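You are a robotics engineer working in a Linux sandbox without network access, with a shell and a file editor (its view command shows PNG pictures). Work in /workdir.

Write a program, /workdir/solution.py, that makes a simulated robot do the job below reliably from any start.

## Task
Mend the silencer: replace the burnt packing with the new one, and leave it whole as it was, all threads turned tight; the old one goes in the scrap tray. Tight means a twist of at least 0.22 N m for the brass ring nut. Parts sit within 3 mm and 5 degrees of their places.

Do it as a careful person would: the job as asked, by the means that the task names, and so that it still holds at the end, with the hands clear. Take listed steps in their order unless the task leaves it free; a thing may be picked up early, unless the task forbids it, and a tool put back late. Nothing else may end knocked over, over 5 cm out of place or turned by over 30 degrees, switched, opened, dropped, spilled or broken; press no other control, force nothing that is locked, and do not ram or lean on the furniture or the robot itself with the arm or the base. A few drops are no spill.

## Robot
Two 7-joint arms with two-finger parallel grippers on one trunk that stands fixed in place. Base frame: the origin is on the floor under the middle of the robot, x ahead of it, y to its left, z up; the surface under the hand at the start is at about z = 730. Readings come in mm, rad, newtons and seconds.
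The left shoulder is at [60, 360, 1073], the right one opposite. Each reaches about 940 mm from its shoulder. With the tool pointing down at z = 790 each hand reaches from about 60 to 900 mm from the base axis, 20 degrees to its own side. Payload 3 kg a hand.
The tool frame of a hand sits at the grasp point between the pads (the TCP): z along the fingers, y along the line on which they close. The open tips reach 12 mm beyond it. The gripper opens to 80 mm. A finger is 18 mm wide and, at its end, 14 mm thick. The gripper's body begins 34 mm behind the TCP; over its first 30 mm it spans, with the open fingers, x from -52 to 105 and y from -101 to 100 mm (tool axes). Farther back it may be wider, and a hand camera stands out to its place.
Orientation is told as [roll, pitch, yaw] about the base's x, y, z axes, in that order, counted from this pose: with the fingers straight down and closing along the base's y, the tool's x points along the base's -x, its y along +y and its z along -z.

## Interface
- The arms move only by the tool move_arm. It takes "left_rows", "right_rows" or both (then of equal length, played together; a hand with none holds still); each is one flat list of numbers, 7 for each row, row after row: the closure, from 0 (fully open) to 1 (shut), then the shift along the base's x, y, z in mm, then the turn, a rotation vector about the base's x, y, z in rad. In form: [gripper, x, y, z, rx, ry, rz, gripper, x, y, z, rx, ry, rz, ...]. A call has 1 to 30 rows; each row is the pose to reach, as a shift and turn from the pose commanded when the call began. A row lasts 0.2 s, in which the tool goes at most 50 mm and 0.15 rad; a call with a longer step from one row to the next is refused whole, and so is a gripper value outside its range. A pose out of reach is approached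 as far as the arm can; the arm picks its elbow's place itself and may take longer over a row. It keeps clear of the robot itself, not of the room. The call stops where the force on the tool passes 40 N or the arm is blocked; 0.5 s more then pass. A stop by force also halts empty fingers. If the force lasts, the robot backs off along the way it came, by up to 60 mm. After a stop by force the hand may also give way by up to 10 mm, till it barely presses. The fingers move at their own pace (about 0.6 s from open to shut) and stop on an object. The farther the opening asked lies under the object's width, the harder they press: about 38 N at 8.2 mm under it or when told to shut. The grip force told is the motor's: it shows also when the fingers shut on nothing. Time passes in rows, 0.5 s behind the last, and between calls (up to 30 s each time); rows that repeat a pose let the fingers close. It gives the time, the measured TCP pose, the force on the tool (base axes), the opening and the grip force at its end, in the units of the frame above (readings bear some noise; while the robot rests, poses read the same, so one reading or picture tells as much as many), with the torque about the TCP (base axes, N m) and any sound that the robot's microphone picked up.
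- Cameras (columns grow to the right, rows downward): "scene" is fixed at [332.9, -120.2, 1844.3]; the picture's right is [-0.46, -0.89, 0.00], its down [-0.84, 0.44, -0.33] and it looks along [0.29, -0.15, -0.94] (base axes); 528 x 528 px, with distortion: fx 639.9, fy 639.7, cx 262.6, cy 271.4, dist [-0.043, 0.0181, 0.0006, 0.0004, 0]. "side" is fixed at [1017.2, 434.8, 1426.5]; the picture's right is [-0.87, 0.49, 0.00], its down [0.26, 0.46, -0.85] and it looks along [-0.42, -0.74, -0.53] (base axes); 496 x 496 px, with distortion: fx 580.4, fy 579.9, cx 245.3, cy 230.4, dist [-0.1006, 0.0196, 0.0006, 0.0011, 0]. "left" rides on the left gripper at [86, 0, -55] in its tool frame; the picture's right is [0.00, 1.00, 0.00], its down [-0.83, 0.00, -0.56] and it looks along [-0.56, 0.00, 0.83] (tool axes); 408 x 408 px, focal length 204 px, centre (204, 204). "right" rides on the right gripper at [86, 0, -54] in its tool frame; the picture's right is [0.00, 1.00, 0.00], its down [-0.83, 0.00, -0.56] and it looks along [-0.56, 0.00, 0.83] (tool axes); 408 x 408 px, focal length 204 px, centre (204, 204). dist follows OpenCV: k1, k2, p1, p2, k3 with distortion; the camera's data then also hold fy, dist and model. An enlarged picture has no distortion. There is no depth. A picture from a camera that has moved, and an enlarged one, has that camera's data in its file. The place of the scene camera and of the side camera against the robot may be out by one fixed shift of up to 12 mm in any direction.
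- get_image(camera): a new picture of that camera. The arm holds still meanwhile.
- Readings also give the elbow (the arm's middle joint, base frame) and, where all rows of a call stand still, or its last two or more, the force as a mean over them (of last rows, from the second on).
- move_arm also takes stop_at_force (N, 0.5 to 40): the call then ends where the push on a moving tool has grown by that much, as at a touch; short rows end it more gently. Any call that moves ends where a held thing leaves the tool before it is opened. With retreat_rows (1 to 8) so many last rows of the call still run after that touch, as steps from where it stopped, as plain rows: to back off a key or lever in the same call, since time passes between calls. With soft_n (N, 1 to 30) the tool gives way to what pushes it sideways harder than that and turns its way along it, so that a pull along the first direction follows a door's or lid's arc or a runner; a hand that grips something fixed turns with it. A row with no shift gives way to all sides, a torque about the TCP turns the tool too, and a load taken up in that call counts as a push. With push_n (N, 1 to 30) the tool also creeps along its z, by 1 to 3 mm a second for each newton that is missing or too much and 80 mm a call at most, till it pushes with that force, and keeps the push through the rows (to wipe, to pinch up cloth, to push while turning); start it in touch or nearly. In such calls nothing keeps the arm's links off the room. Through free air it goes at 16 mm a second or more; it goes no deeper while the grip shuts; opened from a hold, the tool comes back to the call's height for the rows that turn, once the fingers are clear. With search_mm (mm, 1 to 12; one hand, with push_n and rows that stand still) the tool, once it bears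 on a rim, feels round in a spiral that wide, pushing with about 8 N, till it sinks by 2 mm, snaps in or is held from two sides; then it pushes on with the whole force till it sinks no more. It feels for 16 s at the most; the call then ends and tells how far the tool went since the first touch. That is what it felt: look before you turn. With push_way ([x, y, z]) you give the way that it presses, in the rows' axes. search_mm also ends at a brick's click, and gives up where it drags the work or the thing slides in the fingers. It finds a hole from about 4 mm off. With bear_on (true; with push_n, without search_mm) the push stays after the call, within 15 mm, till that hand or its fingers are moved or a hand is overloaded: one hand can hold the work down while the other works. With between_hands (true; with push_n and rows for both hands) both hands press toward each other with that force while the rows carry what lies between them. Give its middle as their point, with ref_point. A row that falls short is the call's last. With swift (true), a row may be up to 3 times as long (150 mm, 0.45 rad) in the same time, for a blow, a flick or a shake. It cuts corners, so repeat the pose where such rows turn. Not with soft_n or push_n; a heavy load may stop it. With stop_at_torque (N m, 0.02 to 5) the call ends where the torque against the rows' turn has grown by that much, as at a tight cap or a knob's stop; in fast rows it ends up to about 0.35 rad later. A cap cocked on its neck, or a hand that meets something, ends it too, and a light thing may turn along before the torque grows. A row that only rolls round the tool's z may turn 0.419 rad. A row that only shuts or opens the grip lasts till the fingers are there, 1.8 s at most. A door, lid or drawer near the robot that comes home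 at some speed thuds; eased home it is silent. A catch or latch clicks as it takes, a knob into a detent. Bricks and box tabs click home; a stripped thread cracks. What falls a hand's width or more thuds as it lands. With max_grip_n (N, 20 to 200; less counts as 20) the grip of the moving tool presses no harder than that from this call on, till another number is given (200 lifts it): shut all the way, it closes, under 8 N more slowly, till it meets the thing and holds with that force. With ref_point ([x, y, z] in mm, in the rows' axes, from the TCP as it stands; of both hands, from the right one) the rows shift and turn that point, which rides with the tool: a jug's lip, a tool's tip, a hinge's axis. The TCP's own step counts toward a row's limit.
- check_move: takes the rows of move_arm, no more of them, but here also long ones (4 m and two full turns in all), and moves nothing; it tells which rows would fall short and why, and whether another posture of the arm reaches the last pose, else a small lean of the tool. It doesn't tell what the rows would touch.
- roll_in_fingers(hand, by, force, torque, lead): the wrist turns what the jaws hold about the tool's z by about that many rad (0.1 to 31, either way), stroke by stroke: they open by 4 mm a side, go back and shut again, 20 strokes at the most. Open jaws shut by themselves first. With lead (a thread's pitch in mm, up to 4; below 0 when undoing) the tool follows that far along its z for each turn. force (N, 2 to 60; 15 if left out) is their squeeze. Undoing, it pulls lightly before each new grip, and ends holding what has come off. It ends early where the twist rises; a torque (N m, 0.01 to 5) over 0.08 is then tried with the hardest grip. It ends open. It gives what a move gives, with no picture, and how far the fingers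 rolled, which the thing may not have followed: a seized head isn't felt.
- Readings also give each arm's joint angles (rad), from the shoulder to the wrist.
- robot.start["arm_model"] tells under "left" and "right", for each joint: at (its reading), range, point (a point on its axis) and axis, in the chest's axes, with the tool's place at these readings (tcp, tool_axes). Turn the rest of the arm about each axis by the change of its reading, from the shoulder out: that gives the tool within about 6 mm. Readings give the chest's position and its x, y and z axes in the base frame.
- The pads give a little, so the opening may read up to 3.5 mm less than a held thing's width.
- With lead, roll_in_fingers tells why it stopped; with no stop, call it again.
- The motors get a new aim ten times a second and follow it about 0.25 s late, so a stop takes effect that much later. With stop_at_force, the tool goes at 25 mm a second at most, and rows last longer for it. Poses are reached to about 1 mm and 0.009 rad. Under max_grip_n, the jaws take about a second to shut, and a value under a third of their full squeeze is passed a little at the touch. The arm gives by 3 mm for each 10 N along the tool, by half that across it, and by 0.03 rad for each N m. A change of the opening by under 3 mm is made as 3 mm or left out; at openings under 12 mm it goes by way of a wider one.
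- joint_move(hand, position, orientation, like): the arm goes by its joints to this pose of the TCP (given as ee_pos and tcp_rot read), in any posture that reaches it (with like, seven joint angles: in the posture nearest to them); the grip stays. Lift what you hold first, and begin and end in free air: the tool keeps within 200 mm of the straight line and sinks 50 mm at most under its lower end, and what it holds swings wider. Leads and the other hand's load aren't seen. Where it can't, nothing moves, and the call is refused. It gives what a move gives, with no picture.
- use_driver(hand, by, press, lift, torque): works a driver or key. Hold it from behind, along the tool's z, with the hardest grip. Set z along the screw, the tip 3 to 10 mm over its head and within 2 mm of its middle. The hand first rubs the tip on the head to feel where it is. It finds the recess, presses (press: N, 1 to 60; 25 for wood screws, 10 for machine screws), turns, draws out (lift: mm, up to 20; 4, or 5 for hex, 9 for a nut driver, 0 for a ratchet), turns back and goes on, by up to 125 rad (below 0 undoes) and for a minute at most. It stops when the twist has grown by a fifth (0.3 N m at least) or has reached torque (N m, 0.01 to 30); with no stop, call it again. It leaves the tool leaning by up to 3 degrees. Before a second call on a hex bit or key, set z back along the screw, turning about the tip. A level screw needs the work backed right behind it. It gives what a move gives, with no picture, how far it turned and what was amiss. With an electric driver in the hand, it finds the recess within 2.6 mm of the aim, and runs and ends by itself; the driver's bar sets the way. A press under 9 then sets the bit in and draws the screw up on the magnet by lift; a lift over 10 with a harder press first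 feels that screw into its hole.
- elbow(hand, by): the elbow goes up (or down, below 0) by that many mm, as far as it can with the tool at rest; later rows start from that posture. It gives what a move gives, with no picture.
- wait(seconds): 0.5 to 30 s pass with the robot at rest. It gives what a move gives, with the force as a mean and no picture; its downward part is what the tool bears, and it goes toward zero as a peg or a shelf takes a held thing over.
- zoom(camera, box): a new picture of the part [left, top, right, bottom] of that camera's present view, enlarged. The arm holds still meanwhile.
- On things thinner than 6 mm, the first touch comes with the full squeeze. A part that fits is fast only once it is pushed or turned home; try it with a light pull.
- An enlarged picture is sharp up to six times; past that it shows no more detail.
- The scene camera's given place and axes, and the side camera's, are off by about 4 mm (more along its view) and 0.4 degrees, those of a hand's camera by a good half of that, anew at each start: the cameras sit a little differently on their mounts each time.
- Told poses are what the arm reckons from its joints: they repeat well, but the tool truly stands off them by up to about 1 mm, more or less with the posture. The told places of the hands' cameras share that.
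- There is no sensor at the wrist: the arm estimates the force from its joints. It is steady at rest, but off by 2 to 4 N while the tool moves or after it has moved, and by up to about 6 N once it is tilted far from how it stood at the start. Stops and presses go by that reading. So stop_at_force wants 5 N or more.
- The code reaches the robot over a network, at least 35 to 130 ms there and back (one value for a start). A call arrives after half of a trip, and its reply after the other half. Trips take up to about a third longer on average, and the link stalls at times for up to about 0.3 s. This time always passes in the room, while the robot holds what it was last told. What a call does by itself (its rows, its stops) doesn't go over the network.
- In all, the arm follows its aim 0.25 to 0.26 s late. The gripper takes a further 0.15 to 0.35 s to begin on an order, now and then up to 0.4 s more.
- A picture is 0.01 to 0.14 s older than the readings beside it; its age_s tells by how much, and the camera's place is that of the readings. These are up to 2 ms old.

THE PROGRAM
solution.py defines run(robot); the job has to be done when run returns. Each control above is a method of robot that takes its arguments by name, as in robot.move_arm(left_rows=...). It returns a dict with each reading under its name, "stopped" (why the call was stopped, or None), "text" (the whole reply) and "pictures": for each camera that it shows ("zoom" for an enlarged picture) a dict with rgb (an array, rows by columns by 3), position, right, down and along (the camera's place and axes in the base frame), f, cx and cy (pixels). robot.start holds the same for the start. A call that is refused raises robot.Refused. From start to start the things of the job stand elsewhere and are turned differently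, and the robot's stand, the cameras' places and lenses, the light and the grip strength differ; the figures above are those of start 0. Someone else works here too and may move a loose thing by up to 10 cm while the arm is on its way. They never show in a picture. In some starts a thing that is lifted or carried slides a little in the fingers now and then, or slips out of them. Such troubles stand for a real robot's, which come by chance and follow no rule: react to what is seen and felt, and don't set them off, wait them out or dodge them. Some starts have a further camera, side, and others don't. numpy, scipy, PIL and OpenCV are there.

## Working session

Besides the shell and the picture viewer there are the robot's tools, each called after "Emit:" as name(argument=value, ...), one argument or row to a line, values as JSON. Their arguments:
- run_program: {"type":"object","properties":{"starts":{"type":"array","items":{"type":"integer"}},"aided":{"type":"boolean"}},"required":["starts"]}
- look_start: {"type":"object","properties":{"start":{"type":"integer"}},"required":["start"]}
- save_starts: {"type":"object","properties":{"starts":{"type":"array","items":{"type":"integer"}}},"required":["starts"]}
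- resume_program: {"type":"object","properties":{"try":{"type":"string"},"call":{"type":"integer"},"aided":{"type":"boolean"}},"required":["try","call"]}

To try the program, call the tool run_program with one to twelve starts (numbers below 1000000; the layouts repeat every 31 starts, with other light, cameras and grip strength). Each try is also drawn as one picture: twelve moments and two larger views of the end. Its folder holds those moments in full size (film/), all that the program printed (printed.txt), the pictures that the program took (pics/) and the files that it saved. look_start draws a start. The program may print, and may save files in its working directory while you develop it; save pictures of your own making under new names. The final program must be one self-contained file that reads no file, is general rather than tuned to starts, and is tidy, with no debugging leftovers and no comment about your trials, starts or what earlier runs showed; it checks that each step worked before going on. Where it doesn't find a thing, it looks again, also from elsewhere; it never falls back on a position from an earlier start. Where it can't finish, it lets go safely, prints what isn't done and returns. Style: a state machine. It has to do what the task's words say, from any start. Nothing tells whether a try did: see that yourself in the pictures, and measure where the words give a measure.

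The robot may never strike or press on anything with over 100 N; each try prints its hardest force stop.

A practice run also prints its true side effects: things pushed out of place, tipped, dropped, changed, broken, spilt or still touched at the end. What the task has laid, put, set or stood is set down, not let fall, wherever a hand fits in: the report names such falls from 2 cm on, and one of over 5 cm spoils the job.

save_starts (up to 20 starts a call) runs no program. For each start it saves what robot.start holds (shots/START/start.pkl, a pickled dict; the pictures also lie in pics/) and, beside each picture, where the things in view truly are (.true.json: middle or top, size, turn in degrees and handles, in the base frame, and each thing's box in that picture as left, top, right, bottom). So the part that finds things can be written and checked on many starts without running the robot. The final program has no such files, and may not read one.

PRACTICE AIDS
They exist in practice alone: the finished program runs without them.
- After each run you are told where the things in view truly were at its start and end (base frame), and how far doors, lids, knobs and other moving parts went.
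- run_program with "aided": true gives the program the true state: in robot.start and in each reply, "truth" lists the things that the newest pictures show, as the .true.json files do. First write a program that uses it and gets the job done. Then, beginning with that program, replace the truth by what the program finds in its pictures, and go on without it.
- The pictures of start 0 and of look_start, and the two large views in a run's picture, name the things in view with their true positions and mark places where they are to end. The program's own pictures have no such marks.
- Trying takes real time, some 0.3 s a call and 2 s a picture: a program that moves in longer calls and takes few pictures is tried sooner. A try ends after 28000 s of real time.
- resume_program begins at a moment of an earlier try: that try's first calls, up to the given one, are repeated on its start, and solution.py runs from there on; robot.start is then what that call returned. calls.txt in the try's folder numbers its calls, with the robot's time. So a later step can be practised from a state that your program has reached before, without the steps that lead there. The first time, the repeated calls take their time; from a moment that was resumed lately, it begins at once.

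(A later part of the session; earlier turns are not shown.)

View /workdir/dev/t.png

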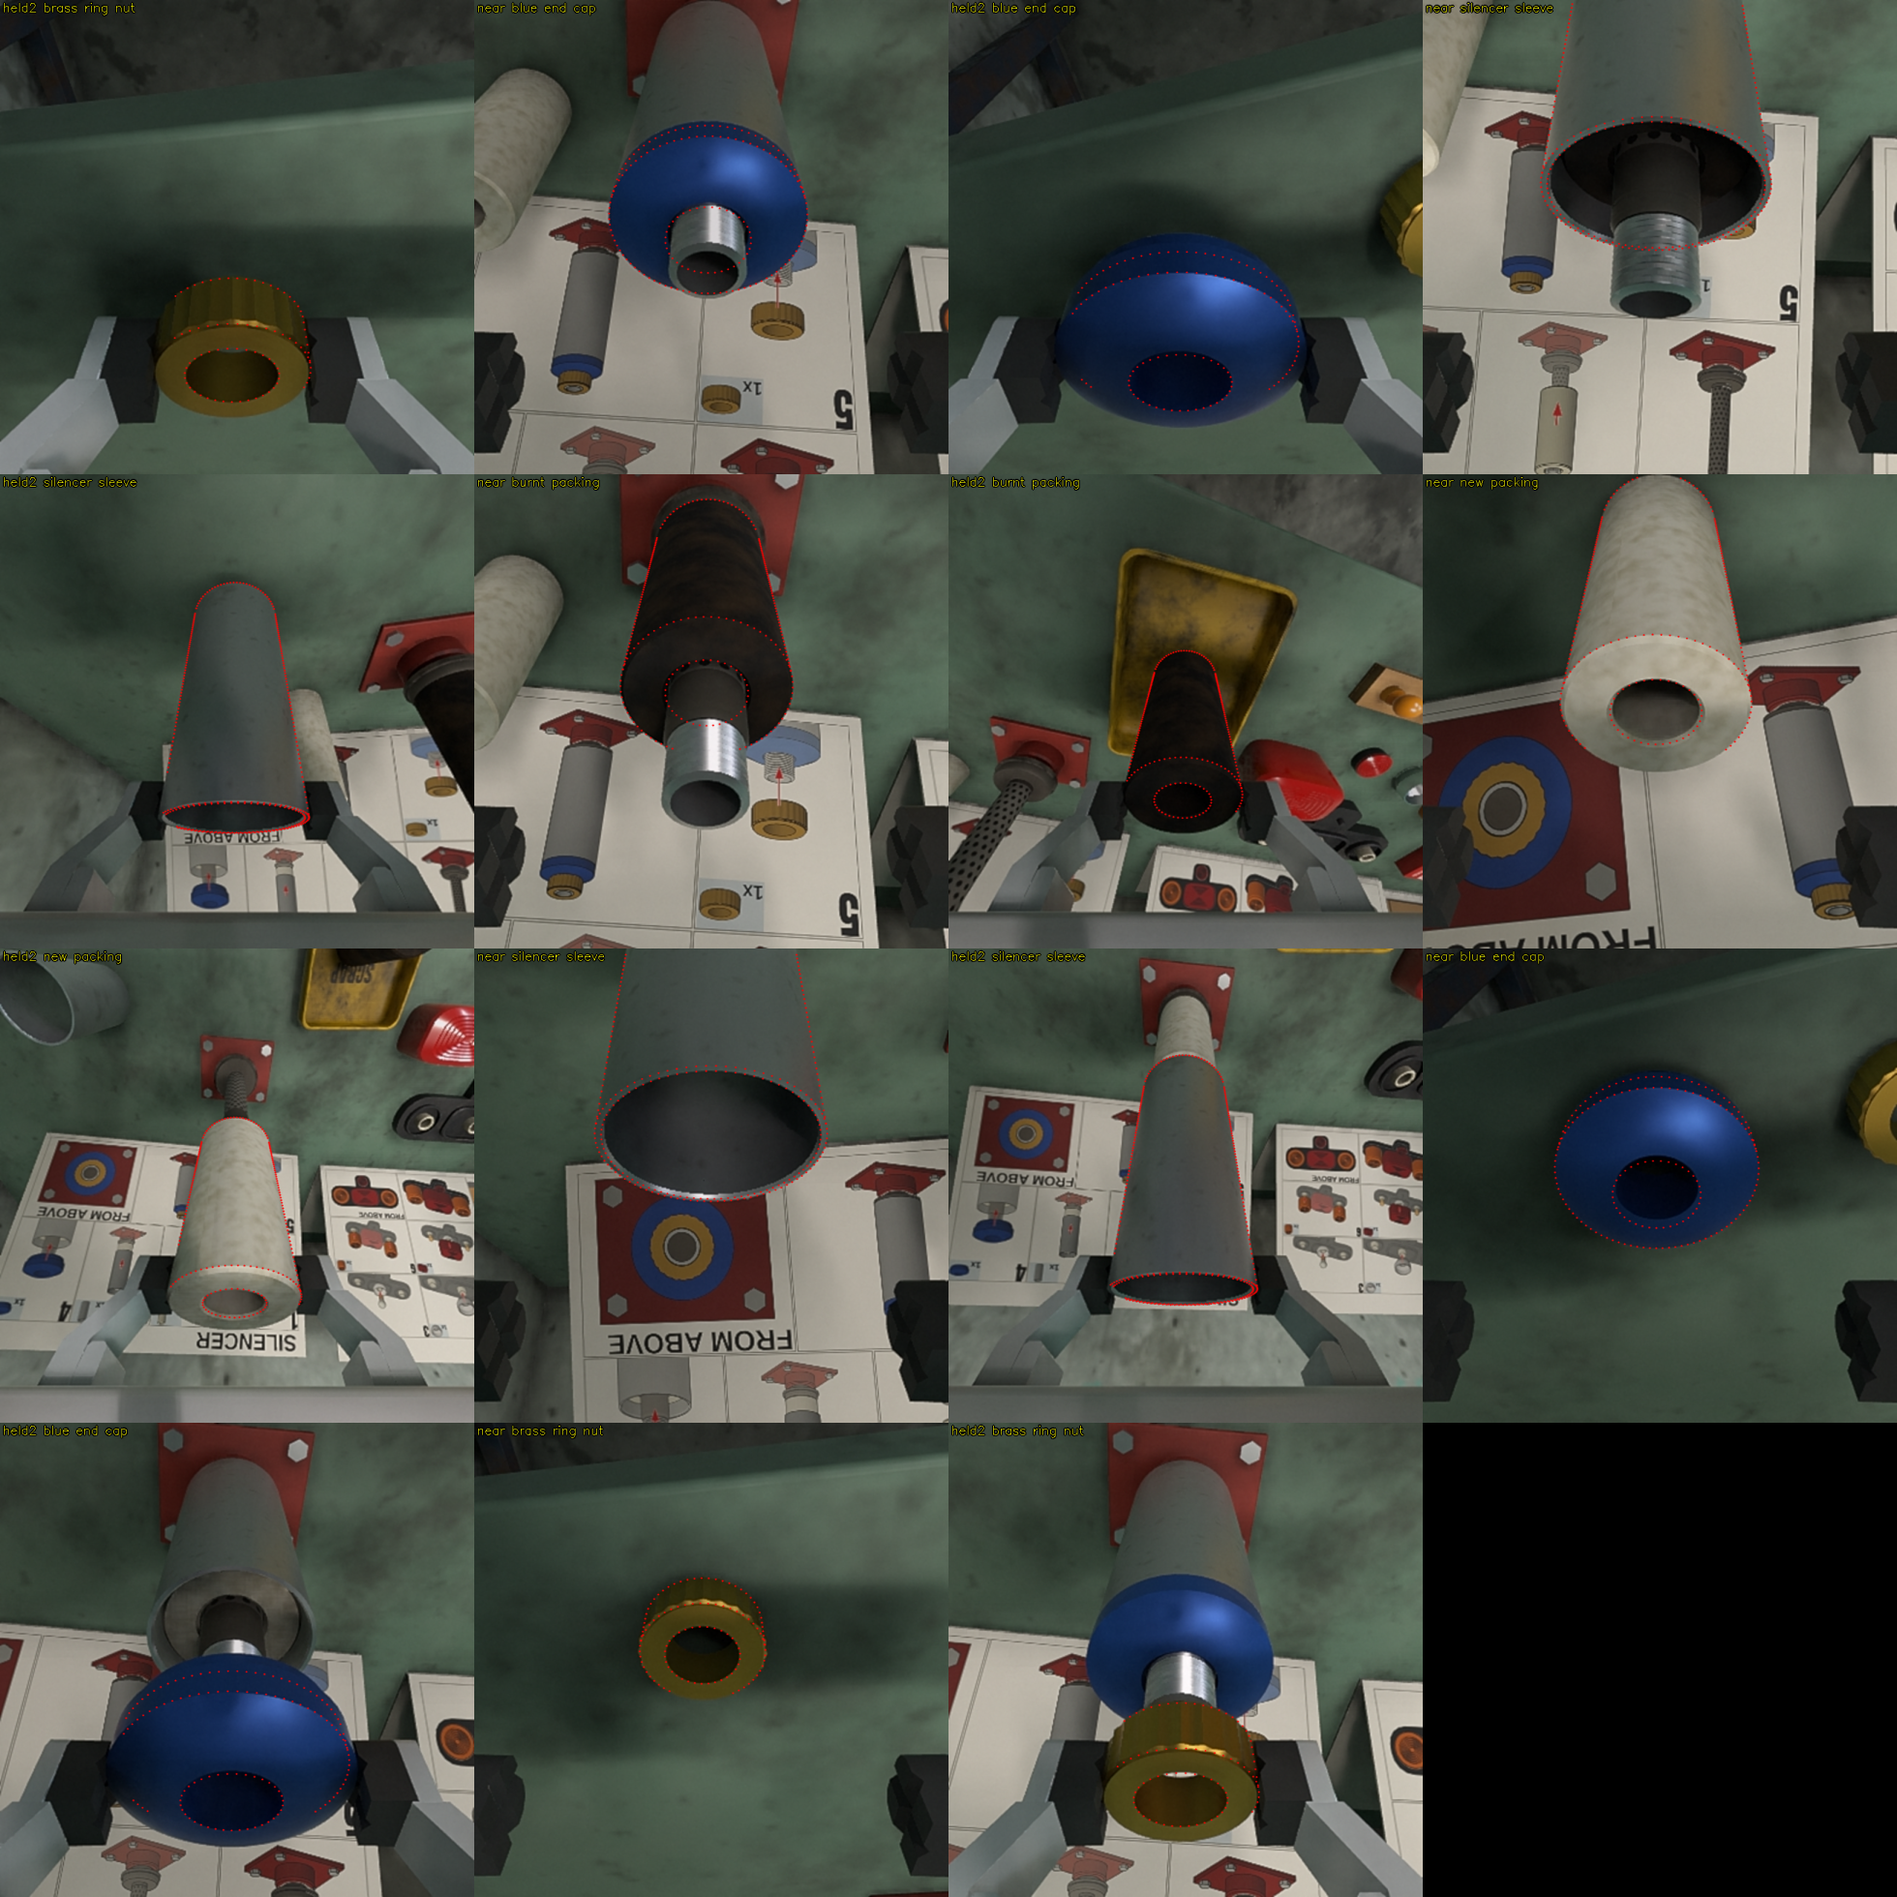

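```bash
cd /workdir; ls; ls dev dev/src runs; cat dev/src/10_geometry.py
```

```text
dev
pics
runs
shots
solution.py
start0
dev:
common.py
e1.py
e2.py
e3.py
e4.py
e5.py
e6.py
e7.py
m1.png
m2.png
m3.png
mont.py
src
summ.py
t.png
t1.py
tile.py
xlib.py

dev/src:
10_geometry.py
20_view.py

runs:
003_start4
004_start0
005_start0
006_start0
007_start0
008_start0
009_start0
010_start1
010_start16
010_start17
010_start2
010_start27
010_start9
011_start0
"""Repack the silencer: nut, cap, sleeve and burnt packing off; new packing, sleeve, cap, nut on.

Lengths are in mm, angles in rad, all in the base frame. The file has five parts: the shapes of
the things, seeing them, moving the arm, choosing grips, and the state machine that does the job.
"""
import math
from dataclasses import dataclass, field

import cv2
import numpy as np
from scipy import ndimage
from scipy.spatial.transform import Rotation

UP = np.array([0.0, 0.0, 1.0])


def unit(v):
    v = np.asarray(v, float)
    return v / np.maximum(np.linalg.norm(v, axis=-1, keepdims=True), 1e-9)


def turn(rotvec):
    return Rotation.from_rotvec(rotvec).as_matrix()


def rotvec_of(matrix):
    return Rotation.from_matrix(matrix).as_rotvec()


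def turn_between(a, b):
    """The least rotation that takes direction a to direction b."""
    axis = np.cross(a, b)
    return turn(unit(axis) * math.atan2(np.linalg.norm(axis), np.dot(a, b)))


def at_height(p, z):
    return np.array([p[0], p[1], z], float)


def flat_distance(a, b):
    return math.hypot(a[0] - b[0], a[1] - b[1])


# ---------------------------------------------------------------------------------------------
# The things. All parts are round, so a pose is a centre and an axis.
# ---------------------------------------------------------------------------------------------

SIDE, TOP, BOTTOM = (1.0, 0.0), (0.0, 1.0), (0.0, -1.0)


@dataclass(frozen=True)
class Shape:
    """A body of revolution; heights count from its centre, along its axis.

    rings: (radius, height, faces); a ring shows where one of its faces, each given by its
    normal (outward, upward), looks toward the camera.
    walls: (radius, from, to) of the cylinders whose outline shows.
    """
    name: str
    colour: str
    radius: float
    length: float
    bore: float
    rings: tuple
    walls: tuple


def pipe(name, colour, radius, length, bore, chamfer):
    h = length / 2
    rings = []
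    for sign, end in ((1, TOP), (-1, BOTTOM)):
        bevel = (0.707, 0.707 * sign)
        rings += [(radius, sign * (h - chamfer), (SIDE, bevel if chamfer else end)),
                  (bore, sign * h, (end,))]
    return Shape(name, colour, radius, length, bore, tuple(rings),
                 ((radius, chamfer - h, h - chamfer),))


CONE = (0.55, 0.83)
NUT = pipe("brass ring nut", "brass", 17.7, 14.0, 10.6, 0.8)
SLEEVE = pipe("sleeve", "steel", 28.5, 130.0, 27.0, 0.0)
NEW = pipe("new packing", "white", 25.0, 112.0, 12.0, 1.0)
OLD = pipe("burnt packing", "black", 25.0, 112.0, 12.0, 1.0)
CAP = Shape("blue end cap", "blue", 28.5, 22.0, 11.8,
            ((28.5, 3.0, (SIDE, CONE)), (28.5, -3.0, (SIDE, BOTTOM)), (11.8, 11.0, (TOP,)),
             (26.0, -11.0, (BOTTOM,)), (11.8, -11.0, (BOTTOM,))),
            ((28.5, -3.0, 3.0),))
TIP = Shape("threaded end", "steel", 10.0, 16.0, 8.0,
            ((8.0, 8.0, (TOP,)),), ((10.0, -8.0, 6.5),))


@dataclass
class Pose:
    centre: np.ndarray
    axis: np.ndarray = field(default_factory=UP.copy)

    @property
    def lean(self):
        """The angle between the axis and the vertical, whichever end is up."""
        return math.acos(min(1.0, abs(self.axis[2])))

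    def moved(self, rotation, shift):
        return Pose(rotation @ self.centre + shift, rotation @ self.axis)


def outline(shape, centres, axes, eye, spacing):
    """The edges of a shape in N poses, seen from eye: points and tangents (N, M, 3), shown (N, M)."""
    offset = eye - centres
    up = np.sum(offset * axes, -1)
    across = offset - up[:, None] * axes
    far = np.maximum(np.linalg.norm(across, axis=-1), 1e-6)
    e1 = across / far[:, None]
    e2 = np.cross(axes, e1)
    points, tangents, shown = [], [], []
    for radius, height, faces in shape.rings:
        count = max(8, int(2 * math.pi * radius / spacing))
        angle = (np.arange(count) + 0.5) * 2 * math.pi / count
        cos, sin = np.cos(angle)[None, :, None], np.sin(angle)[None, :, None]
        out = cos * e1[:, None] + sin * e2[:, None]
        points.append(centres[:, None] + radius * out + height * axes[:, None])
        tangents.append(cos * e2[:, None] - sin * e1[:, None])
        toward = far[:, None] * cos[..., 0] - radius, (up - height)[:, None]
        shown.append(np.any([a * toward[0] + b * toward[1] > 0.04 * np.hypot(*toward)
                             for a, b in faces], axis=0))
    for radius, low, high in shape.walls:
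        count = max(1, int((high - low) / spacing))
        heights = low + (np.arange(count) + 0.5) * (high - low) / count
        cos = np.minimum(radius / far, 1.0)[:, None]
        for sign in (1, -1):
            out = cos * e1 + sign * np.sqrt(1 - cos ** 2) * e2
            points.append((centres + radius * out)[:, None] + heights[None, :, None] * axes[:, None])
            tangents.append(np.repeat(axes[:, None], count, 1))
            shown.append(np.repeat(cos < 0.98, count, 1))
    return np.concatenate(points, 1), np.concatenate(tangents, 1), np.concatenate(shown, 1)


def behind_box(points, eye, low, high):
    """Whether a box hides the points from the eye."""
    ray = points - eye
    ray = np.where(np.abs(ray) < 1e-9, 1e-9, ray)
    a, b = (np.asarray(low) - eye) / ray, (np.asarray(high) - eye) / ray
    enter, leave = np.minimum(a, b).max(-1), np.maximum(a, b).min(-1)
    return (enter < leave) & (enter < 1) & (leave > 0)


def behind_post(points, eye, post):
    """Whether an upright cylinder (x, y, radius, foot, top) hides the points from the eye."""
    x, y, radius, foot, top = post
    ray, start = points - eye, eye[:2] - (x, y)
    a = np.maximum(np.sum(ray[..., :2] ** 2, -1), 1e-9)
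    b = ray[..., :2] @ start
    root = np.sqrt(np.maximum(b * b - a * (start @ start - radius ** 2), 0))
    rise = np.where(np.abs(ray[..., 2]) < 1e-9, 1e-9, ray[..., 2])
    c, d = (foot - eye[2]) / rise, (top - eye[2]) / rise
    enter = np.maximum((-b - root) / a, np.minimum(c, d))
    leave = np.minimum((-b + root) / a, np.maximum(c, d))
    return (enter < leave) & (enter < 0.999) & (leave > 0)
```

```bash
cd /workdir; cat dev/src/20_view.py; cat dev/common.py; cat dev/t1.py
```

```text
# ---------------------------------------------------------------------------------------------
# Seeing
# ---------------------------------------------------------------------------------------------

class View:
    """A picture with its camera. hand: (TCP, tool axes, opening) if the camera rides on one."""

    def __init__(self, picture, hand=None, mount=np.zeros(6)):
        self.rgb = np.asarray(picture["rgb"])
        self.size = np.array(self.rgb.shape[1::-1])
        self.focal = np.array([picture["f"], picture.get("fy", picture["f"])], float)
        self.middle = np.array([picture["cx"], picture["cy"]], float) - 0.5
        self.dist = picture.get("dist")
        self.hand = hand
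        axes = np.array([picture[k] for k in ("right", "down", "along")], float).T
        self.told = np.array(picture["position"], float), Rotation.from_matrix(axes).as_matrix()
        self.set_mount(mount)
        red, green, blue = np.moveaxis(np.log(self.rgb.astype(np.float32) + 14), -1, 0)
        self.tones = np.dstack([(red + green + blue) / 3, 0.9 * (red - green), 0.9 * (blue - green)])

    def set_mount(self, mount):
        """Correct the told camera by a shift and a turn, in tool axes for a hand camera."""
        tool = np.eye(3) if self.hand is None else self.hand[1]
        self.eye = self.told[0] + tool @ mount[:3]
        self.axes = turn(tool @ mount[3:]) @ self.told[1]

    def project(self, points):
        local = (points - self.eye) @ self.axes
        xy = local[..., :2] / np.maximum(local[..., 2:], 1.0)
        if self.dist is not None:
            k1, k2, p1, p2 = self.dist[:4]
            x, y = np.clip(xy[..., 0], -1, 1), np.clip(xy[..., 1], -1, 1)
            r2 = x * x + y * y
            gain = 1 + k1 * r2 + k2 * r2 * r2
            xy = np.stack([x * gain + 2 * p1 * x * y + p2 * (r2 + 2 * x * x),
                           y * gain + 2 * p2 * x * y + p1 * (r2 + 2 * y * y)], -1)
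        return xy * self.focal + self.middle

    def scale_at(self, point):
        """Pixels per mm."""
        return self.focal[0] / max((point - self.eye) @ self.axes[:, 2], 20.0)

    def shows(self, points, pixels, posts=()):
        """Whether points are in the picture and hidden neither by the hand nor by the posts."""
        shown = np.all((pixels > 2) & (pixels < self.size - 3), -1)
        shown &= (points - self.eye) @ self.axes[:, 2] > 15
        if self.hand is not None:
            tcp, tool, opening = self.hand
            local, eye = (points - tcp) @ tool, (self.eye - tcp) @ tool
            local[..., 1] = np.abs(local[..., 1])
            half = opening / 2
            for low, high in (((-10, half - 1.5, -12), (10, half + 16, 13)),
                              ((-12, half + 2, -40), (12, half + 30, -6)),
                              ((-60, -110, -120), (22, 110, -33))):
                shown &= ~behind_box(local, eye, low, high)
        for post in posts:
            shown &= ~behind_post(points, self.eye, post)
        return shown

    def edges(self, shape, centres, axes, spacing, posts=()):
        """Outline points, their pixels, the edges' normals in the picture, and which show."""
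        points, tangents, shown = outline(shape, centres, axes, self.eye, spacing)
        pixels = self.project(points)
        along = unit(self.project(points + 0.2 * tangents) - pixels)
        normals = np.stack([-along[..., 1], along[..., 0]], -1)
        return points, pixels, normals, shown & self.shows(points, pixels, posts)


def sample(image, pixels):
    """The image's values at pixel positions (..., 2)."""
    flat = pixels.reshape(-1, 2).astype(np.float32)
    flat = np.vstack([flat, np.zeros((-len(flat) % 1024, 2), np.float32)]).reshape(-1, 1024, 2)
    values = cv2.remap(image, flat, None, cv2.INTER_LINEAR, borderMode=cv2.BORDER_REPLICATE)
    count = pixels.size // 2
    return values.reshape(-1, *image.shape[2:])[:count].reshape(pixels.shape[:-1] + image.shape[2:])


STRIP = 48


def edge_strips(view, shape, pose, reach, posts):
    """Edge strength on a strip across each outline point, and how a change of the pose
    (shift, turn) or of the camera's mount (shift, turn) moves the point along its strip."""
    scale = view.scale_at(pose.centre)
    points, pixels, normals, shown = (
        a[0] for a in view.edges(shape, pose.centre[None], pose.axis[None], 2.0, posts))
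    points, pixels, normals = points[shown], pixels[shown], normals[shown]
    if not len(points):
        return np.zeros((0, 2 * STRIP + 1)), np.zeros((0, 12)), 1.0
    step = max(0.5, reach * scale / STRIP)
    across = np.arange(-STRIP, STRIP + 1)[None, :, None, None] * step
    along = np.linspace(-1, 1, 7)[None, None, :, None] * max(2.0, 0.9 * scale)
    tangents = normals[:, ::-1] * (1, -1)
    grid = pixels[:, None, None] + across * normals[:, None, None] + along * tangents[:, None, None]
    blur = max(1.0, 1.1 / step)
    slope = ndimage.gaussian_filter1d(sample(view.tones, grid).mean(2), blur, axis=1, order=1)
    strength = np.linalg.norm(slope, axis=-1) * blur
    strength /= strength + 2.5 * np.median(strength) + 0.004
    gradient = np.stack([np.sum((view.project(points + 0.1 * e) - pixels) * normals, -1)
                         for e in np.eye(3)], -1) * 10 / step
    tool = np.eye(3) if view.hand is None else view.hand[1]
    motion = np.hstack([gradient, np.cross(points - pose.centre, gradient),
                        -gradient @ tool, -np.cross(points - view.eye, gradient) @ tool])
    return strength, motion, step


def read_strips(strength, offsets):
    """Strip values at offsets (K, M) from the strips' middles."""
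    where = np.clip(offsets + STRIP, 0, 2 * STRIP - 1e-3)
    index = where.astype(int)
    rows = np.arange(len(strength))
    return strength[rows, index] + (where - index) * (strength[rows, index + 1] - strength[rows, index])


def spread(shift, tilt=(0, 0, 0), axes=np.eye(3), mount=(0,) * 6):
    """The doubt about a pose, as rows of (shift, turn, mount shift, mount turn)."""
    rows = np.zeros((12, 12))
    rows[:3, :3] = (axes * shift).T
    rows[3:6, 3:6] = (axes * tilt).T
    rows[6:, 6:] = np.diag(mount)
    return rows[np.abs(rows).sum(1) > 0]


@dataclass
class Fit:
    pose: Pose
    support: float
    count: int
    mount: np.ndarray


def fit(sights, pose, doubt, mount=None):
    """Lay outlines on the edges of the pictures.

    sights: (view, shape, the shape's height over pose.centre, posts that may hide it).
    Fit.support is the share of the outline that lies on an edge.
    """
    random = np.random.default_rng(0)
    mount = np.zeros(6) if mount is None else mount.copy()
    total = np.zeros(len(doubt))
    lever = max(shape.length / 2 + abs(height) for _, shape, height, _ in sights)
    wide = 2.5 * max(np.linalg.norm(doubt * np.repeat([1, lever, 1, 150], 3), axis=1))
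    support, count = 0.0, 0
    for reach, width in ((wide + 2, 1.0), (wide / 3 + 1.5, 0.25), (1.5, 0.0), (1.5, 0.0)):
        strips = []
        for view, shape, height, posts in sights:
            part = Pose(pose.centre + height * pose.axis, pose.axis)
            strength, motion, _ = edge_strips(view, shape, part, reach, posts)
            motion[:, 3:6] += np.cross(height * pose.axis, motion[:, :3])
            strips.append((strength, motion))
        strength = np.vstack([s for s, _ in strips])
        motion = np.vstack([m for _, m in strips]) @ doubt.T
        count = len(strength)
        if count < 12:
            return Fit(pose, 0.0, count, mount)
        if width:
            best = search_strips(strength, motion, total, width, random)
        else:
            best, support = settle_strips(strength, motion, total)
        total += best
        change = best @ doubt
        pose = Pose(pose.centre + change[:3], turn(change[3:6]) @ pose.axis)
        if doubt[:, 6:].any():
            mount += change[6:]
            for view, *_ in sights:
                view.set_mount(mount)
    return Fit(pose, support, count, mount)


def search_strips(strength, motion, total, width, random):
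    """The change, in units of the doubt, that puts most of the outline on edges."""
    strength = strength - ndimage.gaussian_filter1d(strength, 8, axis=1)
    trials = random.normal(size=(1500, len(total))) * width
    trials[0] = 0
    for blur in (3.0, 2.2, 1.5, 1.0, 0.7, 0.5):
        smooth = ndimage.gaussian_filter1d(strength, blur, axis=1)
        scores = read_strips(smooth, trials @ motion.T).mean(1) - 0.001 * np.sum((trials + total) ** 2, 1)
        elite = trials[np.argsort(-scores)[:30]]
        stiffness = motion.T @ motion / len(motion) / blur ** 2 + np.eye(len(total)) / (0.4 * width) ** 2
        noise = random.normal(size=(690, len(total))) @ np.linalg.cholesky(np.linalg.inv(stiffness)).T
        trials = np.vstack([elite, np.tile(elite, (23, 1)) + noise])
    return elite[0]


def settle_strips(strength, motion, total):
    """Least squares on each strip's nearest edge; also gives the share of points that have one."""
    left, middle, right = strength[:, :-2], strength[:, 1:-1], strength[:, 2:]
    peak = (middle > left) & (middle >= right) & (middle > 0.42)
    places = np.arange(1 - STRIP, STRIP) + (right - left) / np.maximum(2 * (2 * middle - left - right), 1e-6)
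    rows = np.arange(len(strength))
    change = np.zeros(len(total))
    for width in (3.5, 2.5, 2.0, 2.0):
        misses = places - (motion @ change)[:, None]
        weights = peak * middle ** 2 * np.exp(-0.5 * np.minimum(misses / width, 8) ** 2)
        nearest = weights.argmax(1)
        weighted = motion * weights[rows, nearest, None] / 8
        change = np.linalg.solve(weighted.T @ motion + np.eye(len(total)),
                                 weighted.T @ places[rows, nearest] - total)
    return change, float(np.mean(peak[rows, nearest] & (np.abs(misses[rows, nearest]) < 3)))
import glob,pickle,json,sys,os,time
SRC=sorted(glob.glob('/workdir/dev/src/*.py'))
def source(upto='99'): return ''.join(open(f).read() for f in SRC if os.path.basename(f)[:2]<=upto)
exec(compile(source(),'solution','exec'),globals())
def overlay(view,items,k=2):
    im=cv2.resize(view.rgb[:,:,::-1],None,fx=k,fy=k,interpolation=cv2.INTER_CUBIC)
    for shape,pose,posts in items:
        P,px,n,sh=view.edges(shape,pose.centre[None],pose.axis[None],2.0,posts)
        for u in px[sh]: cv2.circle(im,(int(((u[0]+.5)*k-.5)*16),int(((u[1]+.5)*k-.5)*16)),16,(0,0,255),-1,cv2.LINE_AA,4)
    return im
def tiles(ims,cols,sz,out='/workdir/dev/t.png'):
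    L=[]
    for im in ims:
        k=sz/max(im.shape[:2]); im=cv2.resize(im,None,fx=k,fy=k,interpolation=cv2.INTER_AREA)
        c=np.zeros((sz,sz,3),np.uint8); c[:im.shape[0],:im.shape[1]]=im[:sz,:sz]; L.append(c)
    while len(L)%cols: L.append(L[0]*0)
    cv2.imwrite(out,np.vstack([np.hstack(L[k:k+cols]) for k in range(0,len(L),cols)]))
def label(im,t,y=20,s=0.7):
    cv2.putText(im,t,(4,y),0,s,(0,0,0),4); cv2.putText(im,t,(4,y),0,s,(0,255,255),1); return im
NAMES={'brass ring nut':NUT,'blue end cap':CAP,'silencer sleeve':SLEEVE,'new packing':NEW,'burnt packing':OLD}
def loadpic(path):
    d=json.load(open(path[:-4]+'.json')); d['rgb']=cv2.imread(path)[:,:,::-1].copy(); return d
from common import *
ims=[]
for s in (1,16,17,2):
    L=pickle.load(open(f'/workdir/runs/010_start{s}/shots.pkl','rb'))
    for l in L:
        if not l['tag'].startswith(('near','held2')): continue
        name=l['tag'].split(' ',1)[1]; sh=NAMES[name]
        t=[t for t in l['truth'] if t['name']==name][0]
        v=View(l['pic'],(l['p'],l['R'],l['w']))
        c=np.array(t['centre']); t0=time.time()
        f=fit([(v,sh,0,())],Pose(c+[2,-2,1]),spread((3,3,3),(0.02,0.02,0)))
        print(s,l['tag'][:22].ljust(22),(l['R'].T@(f.pose.centre-c)).round(1),(l['R'].T@np.cross(UP,f.pose.axis)*57.3).round(1),round(f.support,2),f.count,round(time.time()-t0,2))
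        if s==1: ims.append(label(overlay(v,[(sh,f.pose,())]),l['tag']))
tiles(ims,4,490)
```

```bash
cd /workdir; cat dev/xlib.py; cat dev/e6.py; cat dev/tile.py
```

```text
import numpy as np, cv2, math, time, pickle
from scipy.spatial.transform import Rotation as Rot
R0=np.diag([-1.,1.,-1.])
def ori(yaw,tilt=0.,flip=0.):
    return Rot.from_euler('z',yaw).as_matrix()@Rot.from_euler('y',-tilt).as_matrix()@Rot.from_euler('z',flip).as_matrix()@R0
class X:
    def __init__(s,robot,hand):
        s.r=robot; s.h=hand; s.last=robot.start; s.g=0.; s.n=0; s.truth=robot.start.get('truth')
    def note(s,r,tag,full=False):
        s.n+=1
        if s.h+'_ee_pos' in r: s.last=r
        if r.get('truth'): s.truth=r['truth']
        h=s.h
        extra=[l[:200] for l in r['text'].split('\n') if not l.startswith(('left_','right_','chest','t:',h+' joints allow','stopped:'))]
        if h+'_ee_pos' in r:
            print(s.n,tag,'t',r['t'],r[h+'_ee_pos'],r[h+'_tcp_rot'],'F',r[h+'_wrist_force'],'T',r[h+'_wrist_torque'],'w',r[h+'_width'],r[h+'_finger_force'],'stop',(r['stopped'] or '')[:60],[e for e in extra if not e.startswith(('stopped in','stops so'))],list(r.get('pictures',{})))
        else: print(s.n,tag,extra)
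        if full: print(r['text'])
        return r
    @property
    def p(s): return np.array(s.last[s.h+'_ee_pos'])
    @property
    def R(s): return Rot.from_euler('xyz',s.last[s.h+'_tcp_rot']).as_matrix()@R0
    def go(s,p=None,R=None,g=None,step=40.,hold=0,tag='go',**kw):
        if g is not None: s.g=g
        d=np.zeros(3) if p is None else np.array(p,float)-s.p
        w=np.zeros(3) if R is None else Rot.from_matrix(R@s.R.T).as_rotvec()
        if np.linalg.norm(w)>1.2:
            sg=-1 if s.h=='right' else 1
            q=s.last[s.h+'_joint angles'][6]+sg*w[2]
            if not -3.6<q<2.0: w=w-2*np.pi*w/np.linalg.norm(w)
        n=max(1,int(math.ceil(max(np.linalg.norm(d)/step,np.linalg.norm(w)/0.14))))
        if n>30-hold:
            s.go(s.p+d/2,Rot.from_rotvec(w/2).as_matrix()@s.R,step=step,**kw); return s.go(p,R,step=step,hold=hold,tag=tag,**kw)
        rows=[]
        for i in list(range(1,n+1))+[n]*hold: rows+=[s.g]+list(d*i/n)+list(w*i/n)
        return s.note(s.r.move_arm(**{s.h+'_rows':[float(v) for v in rows]},**kw),tag)
    def by(s,d,**kw): return s.go(s.p+np.array(d,float),**kw)
    def grip(s,g,**kw): return s.go(g=g,tag='grip',**kw)
    def pic(s,cam=None):
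        r=s.r.get_image(camera=cam or s.h); s.truth=r.get('truth'); s.n+=1; return r
    def zoom(s,box,cam=None):
        s.n+=1; return s.r.zoom(camera=cam or s.h,box=box)
    def find(s,name):
        for t in s.truth:
            if t['name']==name and 'centre' in t: return t
    def show(s):
        print('      ',' | '.join(f"{t['name']} {t.get('centre')} t{t.get('tilt')} {t.get('foot_top_z')}" for t in s.truth if any(k in t['name'] for k in('packing','sleeve','cap','nut'))))
def run(robot):
    tr={t['name']:t for t in robot.start['truth'] if 'centre' in t}
    top=[t for t in robot.start['truth'] if 'top' in t and t['name']=='scrap tray'][0]
    c=np.array(tr['brass ring nut']['centre'])*[1,1,0]
    hand='right' if c[1]<0 else 'left'; sg=1 if hand=='left' else -1
    x=X(robot,hand); o=X(robot,'left' if hand=='right' else 'right')
    S=np.array([60,360*sg,0.]); LOG=[]; K={}
    import io,contextlib
    out=open('log.txt','w')
    on=x.note
    def note(r,tag,full=False):
        with contextlib.redirect_stdout(out): on(r,tag)
        upd(r); rel(tag)
        if r['stopped'] and 'as much as was asked' not in r['stopped']: print(x.n,tag,'STOP',r['stopped'][:150])
        for l in r['text'].split('\n'):
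            if 'out of reach' in l or 'sound' in l or 'hear' in l: print(x.n,tag,l[:150])
        return r
    x.note=note
    held=[None]
    def upd(r):
        for t in r.get('truth') or []:
            if 'centre' in t:
                old=K.get(t['name'])
                if old and t['name']!=held[0] and 'bulb' not in t['name'] and 'orange' not in t['name'] and np.linalg.norm(np.array(old['centre'])-t['centre'])>4: print(x.n,'  MOVED',t['name'],old['centre'],'->',t['centre'],'tilt',t['tilt'],'tcp',x.p)
                K[t['name']]=t
    lastrel=[None]
    def rel(tag):
        if held[0] and held[0] in K:
            t=K[held[0]]; d=x.R.T@(np.array(t['centre'])-x.p)
            out.write(f"      rel {held[0]} {d.round(1)} tilt {t['tilt']}\n")
            if lastrel[0] is not None and (np.linalg.norm(d-lastrel[0][0])>2.5 or abs(t['tilt']-lastrel[0][1])>2): print(x.n,'  SLID',held[0],lastrel[0][0].round(1),'->',d.round(1),'tilt',t['tilt'],'at',t['centre'],'tcp',x.p,'w',x.last[hand+'_width'])
            lastrel[0]=(d,t['tilt'])
    def snap(tag,box=None,cam=None):
        r=x.pic(cam) if box is None else x.zoom(box,cam)
        x.truth=r['truth']; upd(r); rel(tag)
        p=list(r['pictures'].values())[0]
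        LOG.append(dict(tag=tag,pic=p,truth=r['truth'],p=x.p,R=x.R,w=x.last[hand+'_width'],hand=hand))
        pickle.dump(LOG,open('shots.pkl','wb'))
    upd(robot.start)
    def az(p): return math.atan2(p[1]-S[1],p[0]-S[0])
    def at(p,z): return np.array([p[0],p[1],z])
    def hold(n): held[0]=n; lastrel[0]=None; rel('')
    def lost(): return x.last[hand+'_width']<20
    with contextlib.redirect_stdout(out): o.go([330,-200*sg,1180])
    b=math.radians(tr['silencer sleeve']['yaw']+90); back=np.array([math.cos(b),math.sin(b),0]); right=np.array([math.sin(b),-math.cos(b),0])
    spots={'brass ring nut':c+right*110-back*210,'blue end cap':c+right*185-back*210,'silencer sleeve':c+right*160-back*70}
    V=ori(az(c)); T=ori(az(c),0.35)
    x.go(at(c,1100),V); snap('survey'); x.go(at(c,965),V); snap('stack',[124,154,284,314])
    x.go(at(c,925),V,g=0.3,step=15); x.go(at(c,925),V)
    held[0]='brass ring nut'
    for i in range(4):
        r=x.note(robot.roll_in_fingers(hand=hand,by=-30,force=20,lead=-1.5),'roll'); lastrel[0]=None
        if r[hand+'_width']<40: break
    x.g=1
    def carry(name,q,z,R,zhigh):
        hold(name); snap('held0 '+name)
        x.go(at(x.p,x.p[2]+20),step=10,max_grip_n=30); x.go(at(x.p,zhigh),step=25); snap('held1 '+name)
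        if lost(): return False
        x.go(at(q,zhigh),R); x.go(at(q,z),R); x.go(at(q,z),R); snap('held2 '+name,[104,110,304,340] if 'cap' in name or 'nut' in name else None)
        return not lost()
    def drop(n=30,step=3):
        x.by([0,0,-n],step=step,stop_at_force=6); snap('down'); x.grip(0.); x.by([0,0,50]); snap('left'); print(x.n,'put',held[0],K[held[0]]['centre'],K[held[0]]['tilt']); held[0]=None
    def pick(name,dz,R,zhigh=970):
        x.go(at(x.p,max(zhigh,x.p[2])),g=0); x.go(at(K[name]['centre'],zhigh),R); snap('above '+name)
        for i in range(3):
            q=K[name]['centre']; z=K[name]['foot_top_z'][1]+dz
            x.go(at(q,z+50),R); snap('near '+name,[104,124,304,324])
            if np.linalg.norm(np.array(q)-K[name]['centre'])<3: break
        x.go(at(q,z),R,step=10); x.go(at(q,z),R); x.grip(1,max_grip_n=30)
    def fail(n):
        robot.wait(seconds=2); x.by([0,0,40]); snap('lost'); snap('lost',cam='scene'); print('LOST',n,K[n])
    for name,dz,R,zh in(('brass ring nut',None,V,970),('blue end cap',-1,V,980),('silencer sleeve',-2,T,1075),('burnt packing',5.5,V,1065)):
        q=spots.get(name,top['top'])
        if dz is not None: pick(name,dz,R)
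        z=x.p[2]-K[name]['foot_top_z'][0]+750
        if not carry(name,q,z,ori(az(q),0.35 if R is T else 0),zh): return fail(name)
        drop()
    p=np.array(K['new packing']['centre'])*[1,1,0]
    best=None
    for tilt in(0.1,0.25,0.4):
      for da in np.arange(-1.2,1.21,0.1):
        R=ori(az(p)+da,tilt); pts=(np.array([at(c,z) for z in range(780,930,10)])-at(p,836))@R
        def bd(lo,hi): return np.linalg.norm(np.maximum(0,np.maximum(np.array(lo)-pts,pts-np.array(hi))),axis=1).min()
        cl=min(bd([-32,-101,-300],[32,101,-34]),bd([-52,-25,-300],[105,25,-34]),bd([-10,-60,-34],[10,60,12]))-11
        w=at(p,836)-R[:,2]*207+ori(az(p)+da*0,tilt)[:,0]*88-at(S,1073)
        sc=min(cl,25)-abs(da)*10-max(0,np.linalg.norm(w)-680)
        if best is None or sc>best[0]: best=(sc,da,tilt,cl,np.linalg.norm(w))
    print('pack grasp',np.round(best,2))
    Q=ori(az(p)+best[1],best[2])
    pick('new packing',-6,Q)
    x.go(at(x.p,900),Q); 
    if not carry('new packing',c,1045,ori(az(c),best[2]),1060): return fail('new packing')
    drop(160,6)
    for name,dz,tl,zh,z,n in(('silencer sleeve',-2,.35,1075,1030,140),('blue end cap',-1,0,980,955,55),('brass ring nut',0,0,970,950,30)):
        pick(name,dz,ori(az(K[name]['centre']),tl))
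        if not carry(name,c,z,ori(az(c),tl),zh): return fail(name)
        drop(n,5)
    print('done',{k:(v['centre'],v['tilt']) for k,v in K.items() if any(s in k for s in('packing','sleeve','cap','nut'))})
import sys,cv2,numpy as np
# tile.py out size cols files...
out=sys.argv[1]; sz=int(sys.argv[2]); cols=int(sys.argv[3]); ims=[]
for f in sys.argv[4:]:
    im=cv2.imread(f); k=sz/max(im.shape[:2]); im=cv2.resize(im,None,fx=k,fy=k,interpolation=cv2.INTER_AREA if k<1 else cv2.INTER_CUBIC)
    c=np.zeros((sz,sz,3),np.uint8); c[:im.shape[0],:im.shape[1]]=im[:sz,:sz]
    cv2.putText(c,f.split('/')[-1][:-4],(4,16),0,0.5,(0,255,255),1); ims.append(c)
while len(ims)%cols: ims.append(ims[0]*0)
cv2.imwrite(out,np.vstack([np.hstack(ims[k:k+cols]) for k in range(0,len(ims),cols)]))
```

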